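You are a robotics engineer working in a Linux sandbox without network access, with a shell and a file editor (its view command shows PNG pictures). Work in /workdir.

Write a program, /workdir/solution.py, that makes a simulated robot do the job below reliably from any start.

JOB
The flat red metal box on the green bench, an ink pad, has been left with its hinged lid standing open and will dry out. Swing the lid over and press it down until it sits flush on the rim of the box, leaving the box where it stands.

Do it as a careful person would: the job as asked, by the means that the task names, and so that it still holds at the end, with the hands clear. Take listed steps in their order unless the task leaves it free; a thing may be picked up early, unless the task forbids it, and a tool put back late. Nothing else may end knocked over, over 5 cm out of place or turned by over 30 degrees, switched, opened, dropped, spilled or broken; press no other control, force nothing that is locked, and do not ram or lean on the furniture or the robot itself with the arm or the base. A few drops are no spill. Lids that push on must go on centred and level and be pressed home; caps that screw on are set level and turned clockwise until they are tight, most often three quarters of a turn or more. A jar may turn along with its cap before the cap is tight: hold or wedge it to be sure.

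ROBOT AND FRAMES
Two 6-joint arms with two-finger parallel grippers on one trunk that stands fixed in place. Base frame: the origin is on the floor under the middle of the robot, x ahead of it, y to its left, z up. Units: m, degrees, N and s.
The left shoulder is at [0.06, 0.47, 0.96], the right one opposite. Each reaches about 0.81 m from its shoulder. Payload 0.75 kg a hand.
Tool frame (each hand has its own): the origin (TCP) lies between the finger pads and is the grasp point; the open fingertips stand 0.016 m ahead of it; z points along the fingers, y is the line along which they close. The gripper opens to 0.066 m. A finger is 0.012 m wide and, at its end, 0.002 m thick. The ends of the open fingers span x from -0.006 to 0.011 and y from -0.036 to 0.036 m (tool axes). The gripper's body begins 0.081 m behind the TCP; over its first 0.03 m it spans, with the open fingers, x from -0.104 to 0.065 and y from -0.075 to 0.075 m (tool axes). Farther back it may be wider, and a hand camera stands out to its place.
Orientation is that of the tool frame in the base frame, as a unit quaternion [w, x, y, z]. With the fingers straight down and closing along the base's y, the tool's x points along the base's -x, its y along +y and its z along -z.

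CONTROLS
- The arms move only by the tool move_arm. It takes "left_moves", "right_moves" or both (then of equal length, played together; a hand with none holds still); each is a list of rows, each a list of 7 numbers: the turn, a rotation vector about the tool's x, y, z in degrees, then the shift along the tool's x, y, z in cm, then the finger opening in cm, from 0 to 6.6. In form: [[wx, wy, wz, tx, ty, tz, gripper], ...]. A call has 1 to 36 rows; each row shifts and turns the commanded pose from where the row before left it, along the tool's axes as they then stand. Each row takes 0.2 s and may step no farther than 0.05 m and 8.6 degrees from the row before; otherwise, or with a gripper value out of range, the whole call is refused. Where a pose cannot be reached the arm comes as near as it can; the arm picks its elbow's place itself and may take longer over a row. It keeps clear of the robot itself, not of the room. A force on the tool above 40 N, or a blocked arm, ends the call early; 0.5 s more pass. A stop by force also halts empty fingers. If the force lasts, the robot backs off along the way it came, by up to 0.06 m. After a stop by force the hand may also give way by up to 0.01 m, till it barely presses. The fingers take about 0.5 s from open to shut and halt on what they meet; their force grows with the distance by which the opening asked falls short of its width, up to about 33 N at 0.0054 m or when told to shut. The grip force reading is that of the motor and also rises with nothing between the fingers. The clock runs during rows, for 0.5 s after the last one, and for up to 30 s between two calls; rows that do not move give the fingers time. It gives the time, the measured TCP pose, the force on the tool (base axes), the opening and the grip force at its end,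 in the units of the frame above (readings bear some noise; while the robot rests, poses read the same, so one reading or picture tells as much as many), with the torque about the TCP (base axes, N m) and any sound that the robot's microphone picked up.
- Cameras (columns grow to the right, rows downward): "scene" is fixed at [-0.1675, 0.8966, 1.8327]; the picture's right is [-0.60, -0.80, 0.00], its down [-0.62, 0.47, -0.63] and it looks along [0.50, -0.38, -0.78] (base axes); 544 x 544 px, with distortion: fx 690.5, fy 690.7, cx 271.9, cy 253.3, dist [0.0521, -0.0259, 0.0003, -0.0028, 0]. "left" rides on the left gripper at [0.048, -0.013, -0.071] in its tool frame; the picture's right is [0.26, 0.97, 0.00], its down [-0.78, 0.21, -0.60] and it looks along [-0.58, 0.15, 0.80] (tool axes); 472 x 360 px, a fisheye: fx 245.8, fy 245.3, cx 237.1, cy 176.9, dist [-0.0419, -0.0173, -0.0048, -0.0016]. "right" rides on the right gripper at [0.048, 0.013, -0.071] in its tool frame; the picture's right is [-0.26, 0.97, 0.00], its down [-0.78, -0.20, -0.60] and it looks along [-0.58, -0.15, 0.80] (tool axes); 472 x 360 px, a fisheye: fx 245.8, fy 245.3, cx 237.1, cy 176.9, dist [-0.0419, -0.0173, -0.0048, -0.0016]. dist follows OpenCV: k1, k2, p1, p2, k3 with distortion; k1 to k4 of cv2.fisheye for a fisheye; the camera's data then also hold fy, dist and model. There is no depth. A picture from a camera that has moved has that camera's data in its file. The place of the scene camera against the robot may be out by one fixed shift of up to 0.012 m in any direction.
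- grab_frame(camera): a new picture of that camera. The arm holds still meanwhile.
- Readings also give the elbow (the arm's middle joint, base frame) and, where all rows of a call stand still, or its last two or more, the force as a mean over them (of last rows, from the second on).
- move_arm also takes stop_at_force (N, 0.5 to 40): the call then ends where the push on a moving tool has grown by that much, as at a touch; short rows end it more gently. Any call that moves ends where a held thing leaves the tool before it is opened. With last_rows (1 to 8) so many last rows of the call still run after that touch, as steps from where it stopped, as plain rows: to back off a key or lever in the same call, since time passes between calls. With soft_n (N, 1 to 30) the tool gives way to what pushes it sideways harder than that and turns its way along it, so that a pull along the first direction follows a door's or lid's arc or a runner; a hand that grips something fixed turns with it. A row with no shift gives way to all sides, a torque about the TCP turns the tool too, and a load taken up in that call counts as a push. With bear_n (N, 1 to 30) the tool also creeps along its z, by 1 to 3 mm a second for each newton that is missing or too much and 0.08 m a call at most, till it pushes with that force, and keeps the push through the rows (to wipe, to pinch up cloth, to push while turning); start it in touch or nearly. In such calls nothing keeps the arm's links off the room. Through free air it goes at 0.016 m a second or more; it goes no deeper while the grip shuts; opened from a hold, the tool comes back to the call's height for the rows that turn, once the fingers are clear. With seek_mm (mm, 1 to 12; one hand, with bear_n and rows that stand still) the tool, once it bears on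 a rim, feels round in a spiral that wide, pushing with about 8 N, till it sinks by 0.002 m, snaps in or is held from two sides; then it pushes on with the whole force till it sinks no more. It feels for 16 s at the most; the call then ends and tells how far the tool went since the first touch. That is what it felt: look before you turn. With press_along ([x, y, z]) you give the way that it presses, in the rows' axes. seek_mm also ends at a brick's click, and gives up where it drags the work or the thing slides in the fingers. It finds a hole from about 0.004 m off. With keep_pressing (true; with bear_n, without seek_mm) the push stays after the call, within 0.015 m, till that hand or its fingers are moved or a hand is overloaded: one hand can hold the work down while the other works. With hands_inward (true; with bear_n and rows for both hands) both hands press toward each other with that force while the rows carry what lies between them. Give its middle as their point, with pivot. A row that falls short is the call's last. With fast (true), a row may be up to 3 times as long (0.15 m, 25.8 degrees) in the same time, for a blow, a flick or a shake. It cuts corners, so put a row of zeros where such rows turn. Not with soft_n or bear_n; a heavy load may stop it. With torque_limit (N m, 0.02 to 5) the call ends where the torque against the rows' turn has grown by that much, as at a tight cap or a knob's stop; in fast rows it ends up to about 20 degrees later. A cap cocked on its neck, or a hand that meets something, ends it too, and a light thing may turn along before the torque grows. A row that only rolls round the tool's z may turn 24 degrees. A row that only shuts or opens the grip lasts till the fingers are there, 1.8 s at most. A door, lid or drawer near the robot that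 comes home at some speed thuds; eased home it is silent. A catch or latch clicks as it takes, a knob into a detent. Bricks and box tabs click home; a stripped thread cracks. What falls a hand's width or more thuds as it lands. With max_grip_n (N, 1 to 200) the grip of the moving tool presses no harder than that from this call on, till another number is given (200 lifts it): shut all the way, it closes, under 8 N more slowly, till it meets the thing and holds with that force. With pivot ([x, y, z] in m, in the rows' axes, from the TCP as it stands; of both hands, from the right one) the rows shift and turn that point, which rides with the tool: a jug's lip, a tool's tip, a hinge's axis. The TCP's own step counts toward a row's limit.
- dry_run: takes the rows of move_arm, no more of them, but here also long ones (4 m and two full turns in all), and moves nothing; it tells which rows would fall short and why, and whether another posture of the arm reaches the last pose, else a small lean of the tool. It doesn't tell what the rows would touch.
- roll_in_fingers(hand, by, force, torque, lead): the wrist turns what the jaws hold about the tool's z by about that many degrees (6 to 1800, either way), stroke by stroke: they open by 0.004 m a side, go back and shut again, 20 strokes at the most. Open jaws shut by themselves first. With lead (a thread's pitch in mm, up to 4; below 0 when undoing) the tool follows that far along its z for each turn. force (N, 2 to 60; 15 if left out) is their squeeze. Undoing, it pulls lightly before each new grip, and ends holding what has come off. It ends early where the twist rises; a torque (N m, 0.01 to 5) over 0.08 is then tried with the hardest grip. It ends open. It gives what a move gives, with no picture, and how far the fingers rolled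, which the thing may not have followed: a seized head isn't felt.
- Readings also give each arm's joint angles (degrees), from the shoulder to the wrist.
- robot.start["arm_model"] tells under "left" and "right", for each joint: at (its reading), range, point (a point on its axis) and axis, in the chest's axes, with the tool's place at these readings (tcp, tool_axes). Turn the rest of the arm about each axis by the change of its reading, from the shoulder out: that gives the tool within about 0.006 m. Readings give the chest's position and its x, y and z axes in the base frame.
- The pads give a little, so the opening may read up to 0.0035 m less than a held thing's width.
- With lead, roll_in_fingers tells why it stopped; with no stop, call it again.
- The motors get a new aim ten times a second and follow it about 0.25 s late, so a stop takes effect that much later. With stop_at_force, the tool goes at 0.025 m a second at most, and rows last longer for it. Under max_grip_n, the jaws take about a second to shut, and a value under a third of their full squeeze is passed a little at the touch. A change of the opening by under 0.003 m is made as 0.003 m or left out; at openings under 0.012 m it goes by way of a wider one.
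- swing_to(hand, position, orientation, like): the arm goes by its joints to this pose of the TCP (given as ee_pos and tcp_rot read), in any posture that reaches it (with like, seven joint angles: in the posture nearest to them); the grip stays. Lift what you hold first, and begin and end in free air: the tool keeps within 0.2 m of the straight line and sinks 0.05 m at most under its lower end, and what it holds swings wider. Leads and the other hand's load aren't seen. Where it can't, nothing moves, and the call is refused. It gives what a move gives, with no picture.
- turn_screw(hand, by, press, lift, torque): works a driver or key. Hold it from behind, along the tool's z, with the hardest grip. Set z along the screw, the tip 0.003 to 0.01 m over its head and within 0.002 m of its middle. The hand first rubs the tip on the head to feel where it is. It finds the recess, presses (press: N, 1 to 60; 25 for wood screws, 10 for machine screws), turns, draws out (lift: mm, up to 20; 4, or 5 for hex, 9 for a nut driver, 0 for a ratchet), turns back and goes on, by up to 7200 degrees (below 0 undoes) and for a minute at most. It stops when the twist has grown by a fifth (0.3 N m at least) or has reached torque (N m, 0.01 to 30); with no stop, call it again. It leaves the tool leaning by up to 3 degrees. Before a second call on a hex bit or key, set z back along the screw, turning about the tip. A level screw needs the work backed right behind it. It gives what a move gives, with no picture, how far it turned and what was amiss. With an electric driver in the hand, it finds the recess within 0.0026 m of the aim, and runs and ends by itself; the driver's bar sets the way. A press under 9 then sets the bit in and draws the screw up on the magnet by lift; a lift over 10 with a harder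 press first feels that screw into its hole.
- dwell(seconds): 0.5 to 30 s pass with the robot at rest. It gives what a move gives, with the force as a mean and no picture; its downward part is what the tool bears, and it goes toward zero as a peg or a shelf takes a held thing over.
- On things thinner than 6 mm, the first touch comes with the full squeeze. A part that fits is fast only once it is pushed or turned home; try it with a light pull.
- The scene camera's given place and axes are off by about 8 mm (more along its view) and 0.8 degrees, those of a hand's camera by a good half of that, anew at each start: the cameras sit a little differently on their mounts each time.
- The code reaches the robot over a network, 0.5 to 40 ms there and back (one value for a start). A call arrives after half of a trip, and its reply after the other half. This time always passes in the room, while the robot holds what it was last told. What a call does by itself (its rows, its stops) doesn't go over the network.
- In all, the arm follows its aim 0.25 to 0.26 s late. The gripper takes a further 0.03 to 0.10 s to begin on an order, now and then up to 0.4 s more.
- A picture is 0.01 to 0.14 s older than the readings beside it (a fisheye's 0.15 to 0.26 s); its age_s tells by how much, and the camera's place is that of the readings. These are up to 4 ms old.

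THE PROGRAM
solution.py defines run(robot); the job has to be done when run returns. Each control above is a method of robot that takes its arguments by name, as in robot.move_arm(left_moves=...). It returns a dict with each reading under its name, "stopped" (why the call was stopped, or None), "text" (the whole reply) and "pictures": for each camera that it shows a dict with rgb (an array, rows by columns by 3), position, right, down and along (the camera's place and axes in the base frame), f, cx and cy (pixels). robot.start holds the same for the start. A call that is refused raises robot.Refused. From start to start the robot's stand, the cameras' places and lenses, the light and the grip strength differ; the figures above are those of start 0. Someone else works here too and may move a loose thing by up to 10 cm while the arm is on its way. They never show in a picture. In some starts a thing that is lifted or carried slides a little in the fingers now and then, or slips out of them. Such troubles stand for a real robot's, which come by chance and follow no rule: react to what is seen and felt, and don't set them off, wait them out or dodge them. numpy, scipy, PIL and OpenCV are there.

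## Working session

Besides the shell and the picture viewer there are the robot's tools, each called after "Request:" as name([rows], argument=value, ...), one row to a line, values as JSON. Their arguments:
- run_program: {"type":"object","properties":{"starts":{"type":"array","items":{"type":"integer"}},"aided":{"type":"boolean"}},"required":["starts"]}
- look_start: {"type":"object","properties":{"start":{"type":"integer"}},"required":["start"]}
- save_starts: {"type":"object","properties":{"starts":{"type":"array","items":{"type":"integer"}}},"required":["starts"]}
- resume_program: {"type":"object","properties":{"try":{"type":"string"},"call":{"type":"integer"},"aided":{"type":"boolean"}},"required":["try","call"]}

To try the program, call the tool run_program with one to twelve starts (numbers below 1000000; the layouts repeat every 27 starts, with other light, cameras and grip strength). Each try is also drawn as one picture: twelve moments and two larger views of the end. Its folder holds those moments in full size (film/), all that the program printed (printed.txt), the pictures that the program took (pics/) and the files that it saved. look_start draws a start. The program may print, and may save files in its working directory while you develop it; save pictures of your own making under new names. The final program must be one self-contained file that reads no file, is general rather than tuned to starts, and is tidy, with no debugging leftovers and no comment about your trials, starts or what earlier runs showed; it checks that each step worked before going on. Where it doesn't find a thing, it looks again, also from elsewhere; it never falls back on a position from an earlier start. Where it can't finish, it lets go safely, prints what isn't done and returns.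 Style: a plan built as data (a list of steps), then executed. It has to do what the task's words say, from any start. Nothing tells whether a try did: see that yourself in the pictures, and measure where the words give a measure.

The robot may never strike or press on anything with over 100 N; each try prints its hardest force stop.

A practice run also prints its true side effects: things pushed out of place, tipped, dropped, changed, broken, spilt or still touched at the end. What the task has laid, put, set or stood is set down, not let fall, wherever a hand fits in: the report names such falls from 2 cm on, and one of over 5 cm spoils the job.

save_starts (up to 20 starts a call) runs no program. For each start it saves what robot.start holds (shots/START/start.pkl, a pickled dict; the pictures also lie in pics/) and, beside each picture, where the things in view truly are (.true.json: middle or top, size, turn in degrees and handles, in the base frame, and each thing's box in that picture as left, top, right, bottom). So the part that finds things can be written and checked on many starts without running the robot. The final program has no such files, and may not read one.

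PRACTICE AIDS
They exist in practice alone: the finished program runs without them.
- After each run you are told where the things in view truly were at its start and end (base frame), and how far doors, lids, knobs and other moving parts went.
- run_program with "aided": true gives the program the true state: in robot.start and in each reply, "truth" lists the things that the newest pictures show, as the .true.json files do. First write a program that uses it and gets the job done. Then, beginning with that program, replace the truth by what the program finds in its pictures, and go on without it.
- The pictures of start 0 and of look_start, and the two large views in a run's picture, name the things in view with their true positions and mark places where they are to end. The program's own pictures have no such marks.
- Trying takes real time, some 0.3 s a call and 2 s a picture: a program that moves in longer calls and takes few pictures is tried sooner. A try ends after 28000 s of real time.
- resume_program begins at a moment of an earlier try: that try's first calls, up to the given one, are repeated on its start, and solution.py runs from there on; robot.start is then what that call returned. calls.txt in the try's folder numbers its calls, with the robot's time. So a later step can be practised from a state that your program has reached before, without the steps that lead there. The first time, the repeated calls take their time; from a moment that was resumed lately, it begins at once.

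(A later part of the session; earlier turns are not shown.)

Request:
run_program(starts=[513001,513014,604122,604139,715250,715267,826378,826391,937405,937422,948533,948550])

```text
start 513001: the program ran to its end; ended at 45 s after 29 calls; force stops 0; side effects: none; picture: runs/016_start513001/film.png
truly, at the start (base frame, m): ink pad lid middle [0.627, 0.698, 0.803], turned to 110.4 degrees (shut 0.0, open 120.0); module holder middle [0.429, 1.057, 0.775], turned -45.0 degrees
truly, at the end (base frame, m): ink pad lid middle [0.581, 0.658, 0.775], turned to -0.0 degrees (shut 0.0, open 120.0); ink pad middle [0.582, 0.659, 0.765], turned -48.0 degrees; tape strip middle [0.826, 0.645, 0.76], turned -49.0 degrees
truly, parts that move: ink pad lid turns from 0 (shut) to 120 (open) degrees: 110.4 at the start, -0 to 110.4 on the way, -0 at the end
The lid is shut and sits flush.

start 513014: the program ran to its end; ended at 45 s after 29 calls; force stops 0; side effects: none; picture: runs/016_start513014/film.png
truly, at the start (base frame, m): ink pad lid middle [0.529, 0.037, 0.803], turned to 110.4 degrees (shut 0.0, open 120.0); ink pad middle [0.469, 0.031, 0.765], turned -84.0 degrees; module holder middle [0.573, 0.445, 0.775], turned -81.0 degrees; tape strip middle [0.662, -0.121, 0.76], turned -84.0 degrees
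truly, at the end (base frame, m): ink pad lid middle [0.468, 0.031, 0.775], turned to -0.0 degrees (shut 0.0, open 120.0); ink pad middle [0.469, 0.031, 0.765], turned -84.0 degrees; tape strip middle [0.662, -0.121, 0.76], turned -84.0 degrees; module holder middle [0.573, 0.445, 0.775], turned -81.0 degrees
truly, parts that move: ink pad lid turns from 0 (shut) to 120 (open) degrees: 110.4 at the start, -0 to 110.4 on the way, -0 at the end
The lid is shut and sits flush.

start 604122: the program ran to its end; ended at 42 s after 27 calls; force stops 0; side effects: none; picture: runs/016_start604122/film.png
truly, at the start (base frame, m): ink pad lid middle [0.529, -0.1, 0.803], turned to 110.4 degrees (shut 0.0, open 120.0); ink pad middle [0.469, -0.093, 0.765], turned -97.0 degrees; tape strip middle [0.621, -0.285, 0.76], turned -97.0 degrees
truly, at the end (base frame, m): ink pad lid middle [0.468, -0.093, 0.775], turned to -0.0 degrees (shut 0.0, open 120.0); ink pad middle [0.47, -0.093, 0.765], turned -97.0 degrees; tape strip middle [0.621, -0.285, 0.76], turned -97.0 degrees
truly, parts that move: ink pad lid turns from 0 (shut) to 120 (open) degrees: 110.4 at the start, -0 to 110.4 on the way, -0 at the end
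The lid is shut and sits flush.

start 604139: the program ran to its end; ended at 42 s after 27 calls; force stops 0; side effects: none; picture: runs/016_start604139/film.png
truly, at the start (base frame, m): ink pad lid middle [0.529, 0.037, 0.803], turned to 110.4 degrees (shut 0.0, open 120.0); ink pad middle [0.469, 0.031, 0.765], turned -84.0 degrees
truly, at the end (base frame, m): ink pad lid middle [0.468, 0.031, 0.775], turned to -0.0 degrees (shut 0.0, open 120.0); ink pad middle [0.47, 0.031, 0.765], turned -84.0 degrees; tape strip middle [0.662, -0.121, 0.76], turned -84.0 degrees; module holder middle [0.573, 0.445, 0.775], turned -81.0 degrees
truly, parts that move: ink pad lid turns from 0 (shut) to 120 (open) degrees: 110.4 at the start, -0 to 110.4 on the way, -0 at the end
The lid is shut and sits flush.

start 715250: the program ran to its end; ended at 41 s after 27 calls; force stops 0; side effects: none; picture: runs/016_start715250/film.png
truly, at the start (base frame, m): ink pad lid middle [0.51, 0.032, 0.803], turned to 110.4 degrees (shut 0.0, open 120.0); ink pad middle [0.45, 0.03, 0.765], turned -88.0 degrees; module holder middle [0.584, 0.435, 0.775], turned -85.0 degrees
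truly, at the end (base frame, m): ink pad lid middle [0.449, 0.03, 0.775], turned to -0.0 degrees (shut 0.0, open 120.0); ink pad middle [0.45, 0.03, 0.765], turned -88.0 degrees; tape strip middle [0.631, -0.136, 0.76], turned -88.0 degrees; module holder middle [0.584, 0.435, 0.775], turned -85.0 degrees
truly, parts that move: ink pad lid turns from 0 (shut) to 120 (open) degrees: 110.4 at the start, -0 to 110.4 on the way, -0 at the end
The lid is shut and sits flush.

start 715267: the program ran to its end; ended at 47 s after 30 calls; force stops 0; side effects: none; picture: runs/016_start715267/film.png
truly, at the start (base frame, m): ink pad lid middle [0.546, 0.027, 0.803], turned to 110.4 degrees (shut 0.0, open 120.0); ink pad middle [0.486, 0.032, 0.765], turned -95.0 degrees
truly, at the end (base frame, m): ink pad lid middle [0.485, 0.032, 0.775], turned to -0.0 degrees (shut 0.0, open 120.0); ink pad middle [0.486, 0.032, 0.765], turned -95.0 degrees; round sticker middle [0.696, -0.095, 0.76], turned -25.0 degrees; tape strip middle [0.644, -0.155, 0.76], turned -95.0 degrees; module holder middle [0.669, 0.417, 0.775], turned -92.0 degrees
truly, parts that move: ink pad lid turns from 0 (shut) to 120 (open) degrees: 110.4 at the start, -0 to 110.4 on the way, -0 at the end
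The lid is shut and sits flush.

start 826378: the program ran to its end; ended at 43 s after 28 calls; force stops 0; side effects: none; picture: runs/016_start826378/film.png
truly, at the start (base frame, m): ink pad lid middle [0.498, 0.005, 0.803], turned to 110.4 degrees (shut 0.0, open 120.0); ink pad middle [0.438, 0.007, 0.765], turned -91.0 degrees; tape strip middle [0.608, -0.17, 0.76], turned -92.0 degrees; module holder middle [0.597, 0.403, 0.775], turned -88.0 degrees; torn foam tray middle [0.699, -0.327, 0.767], turned -95.0 degrees; auto-feed screwdriver middle [0.548, -0.496, 0.782], turned -141.0 degrees; clear screw tube middle [0.567, -0.543, 0.823]; screwdriver direction switch middle [0.455, -0.582, 0.8], slid to -0.004 (shut -0.004, open 0.004)
truly, at the end (base frame, m): ink pad lid middle [0.437, 0.007, 0.775], turned to -0.0 degrees (shut 0.0, open 120.0); ink pad middle [0.438, 0.007, 0.765], turned -91.0 degrees; tape strip middle [0.608, -0.17, 0.76], turned -92.0 degrees; screwdriver trigger middle [0.506, -0.547, 0.803], turned to -0.0 degrees (shut 0.0, open 3.0); screwdriver direction switch middle [0.455, -0.582, 0.8], slid to -0.004 (shut -0.004, open 0.004); auto-feed screwdriver middle [0.548, -0.496, 0.782], turned -141.0 degrees
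truly, parts that move: ink pad lid turns from 0 (shut) to 120 (open) degrees: 110.4 at the start, -0 to 110.4 on the way, -0 at the end; screwdriver direction switch slides from -4 (shut) to 4 (open) mm: -4 at the start, -4 to -4 on the way, -4 at the end; screwdriver trigger turns from 0 (shut) to 3 (open) degrees: -0 at the start, -0 to -0 on the way, -0 at the end
The lid is shut and sits flush.

start 826391: the program ran to its end; ended at 41 s after 25 calls; force stops 0; side effects: none; picture: runs/016_start826391/film.png
truly, at the start (base frame, m): ink pad lid middle [0.482, 0.776, 0.803], turned to 110.4 degrees (shut 0.0, open 120.0)
truly, at the end (base frame, m): ink pad lid middle [0.438, 0.733, 0.775], turned to -0.0 degrees (shut 0.0, open 120.0); ink pad middle [0.439, 0.734, 0.765], turned -45.0 degrees; tape strip middle [0.684, 0.733, 0.76], turned -46.0 degrees; round sticker middle [0.672, 0.811, 0.76], turned 25.0 degrees
truly, parts that move: ink pad lid turns from 0 (shut) to 120 (open) degrees: 110.4 at the start, -0 to 110.4 on the way, -0 at the end
The lid is shut and sits flush.

start 937405: the program ran to its end; ended at 42 s after 27 calls; force stops 0; side effects: none; picture: runs/016_start937405/film.png
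truly, at the start (base frame, m): ink pad lid middle [0.56, 0.01, 0.803], turned to 110.4 degrees (shut 0.0, open 120.0); ink pad middle [0.5, 0.012, 0.765], turned -92.0 degrees; module holder middle [0.661, 0.407, 0.775], turned -89.0 degrees
truly, at the end (base frame, m): ink pad lid middle [0.498, 0.012, 0.775], turned to -0.0 degrees (shut 0.0, open 120.0); ink pad middle [0.499, 0.012, 0.765], turned -92.0 degrees; round sticker middle [0.716, -0.103, 0.76], turned -22.0 degrees; tape strip middle [0.668, -0.166, 0.76], turned -92.0 degrees; module holder middle [0.661, 0.407, 0.775], turned -89.0 degrees
truly, parts that move: ink pad lid turns from 0 (shut) to 120 (open) degrees: 110.4 at the start, -0 to 110.4 on the way, -0 at the end
The lid is shut and sits flush.

start 937422: the program ran to its end; ended at 43 s after 27 calls; force stops 0; side effects: none; picture: runs/016_start937422/film.png
truly, at the start (base frame, m): ink pad lid middle [0.595, 0.728, 0.803], turned to 110.4 degrees (shut 0.0, open 120.0)
truly, at the end (base frame, m): ink pad lid middle [0.548, 0.69, 0.775], turned to -0.0 degrees (shut 0.0, open 120.0); ink pad middle [0.549, 0.691, 0.765], turned -51.0 degrees; tape strip middle [0.792, 0.665, 0.76], turned -52.0 degrees; round sticker middle [0.788, 0.744, 0.76], turned 19.0 degrees
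truly, parts that move: ink pad lid turns from 0 (shut) to 120 (open) degrees: 110.4 at the start, -0 to 110.4 on the way, -0 at the end
The lid is shut and sits flush.

start 948533: the program ran to its end; ended at 44 s after 28 calls; force stops 0; side effects: none; picture: runs/016_start948533/film.png
truly, at the start (base frame, m): ink pad lid middle [0.534, 0.016, 0.803], turned to 110.4 degrees (shut 0.0, open 120.0); ink pad middle [0.474, 0.015, 0.765], turned -89.0 degrees; tape strip middle [0.651, -0.155, 0.76], turned -90.0 degrees
truly, at the end (base frame, m): ink pad lid middle [0.473, 0.015, 0.775], turned to -0.0 degrees (shut 0.0, open 120.0); ink pad middle [0.474, 0.015, 0.765], turned -89.0 degrees; tape strip middle [0.651, -0.155, 0.76], turned -90.0 degrees; module holder middle [0.618, 0.417, 0.775], turned -86.0 degrees
truly, parts that move: ink pad lid turns from 0 (shut) to 120 (open) degrees: 110.4 at the start, -0 to 110.4 on the way, -0 at the end
The lid is shut and sits flush.

start 948550: the program ran to its end; ended at 45 s after 29 calls; force stops 0; side effects: none; picture: runs/016_start948550/film.png
truly, at the start (base frame, m): ink pad lid middle [0.514, 0.014, 0.803], turned to 110.4 degrees (shut 0.0, open 120.0); ink pad middle [0.453, 0.014, 0.765], turned -90.0 degrees; tape strip middle [0.627, -0.159, 0.76], turned -91.0 degrees
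truly, at the end (base frame, m): ink pad lid middle [0.452, 0.014, 0.775], turned to -0.0 degrees (shut 0.0, open 120.0); ink pad middle [0.453, 0.014, 0.765], turned -90.0 degrees; tape strip middle [0.627, -0.159, 0.76], turned -91.0 degrees; module holder middle [0.604, 0.414, 0.775], turned -87.0 degrees
truly, parts that move: ink pad lid turns from 0 (shut) to 120 (open) degrees: 110.4 at the start, -0 to 110.4 on the way, -0 at the end
The lid is shut and sits flush.
```

View /workdir/runs/016_start513001/film.png

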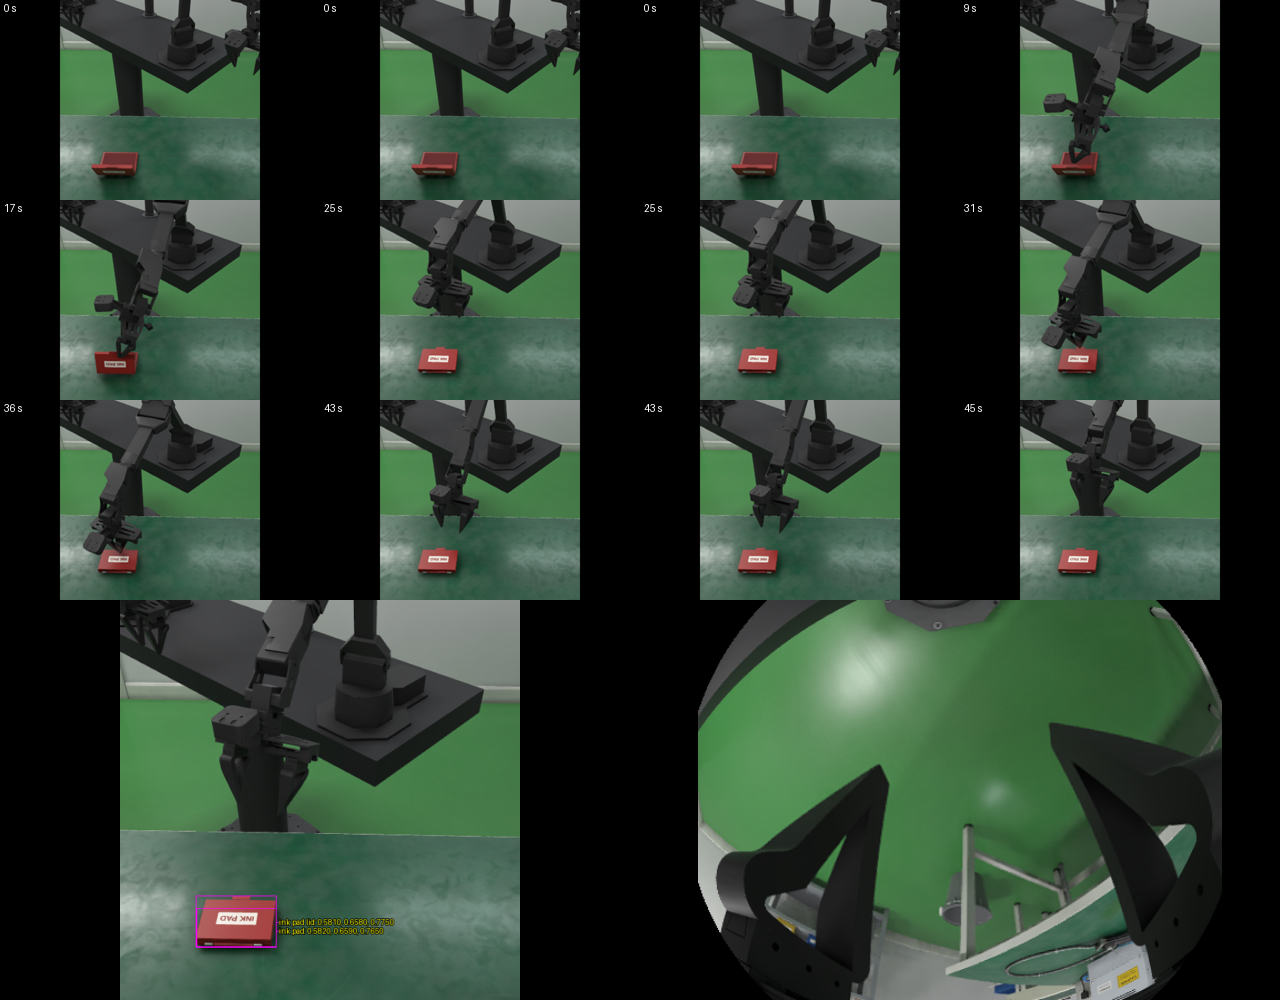

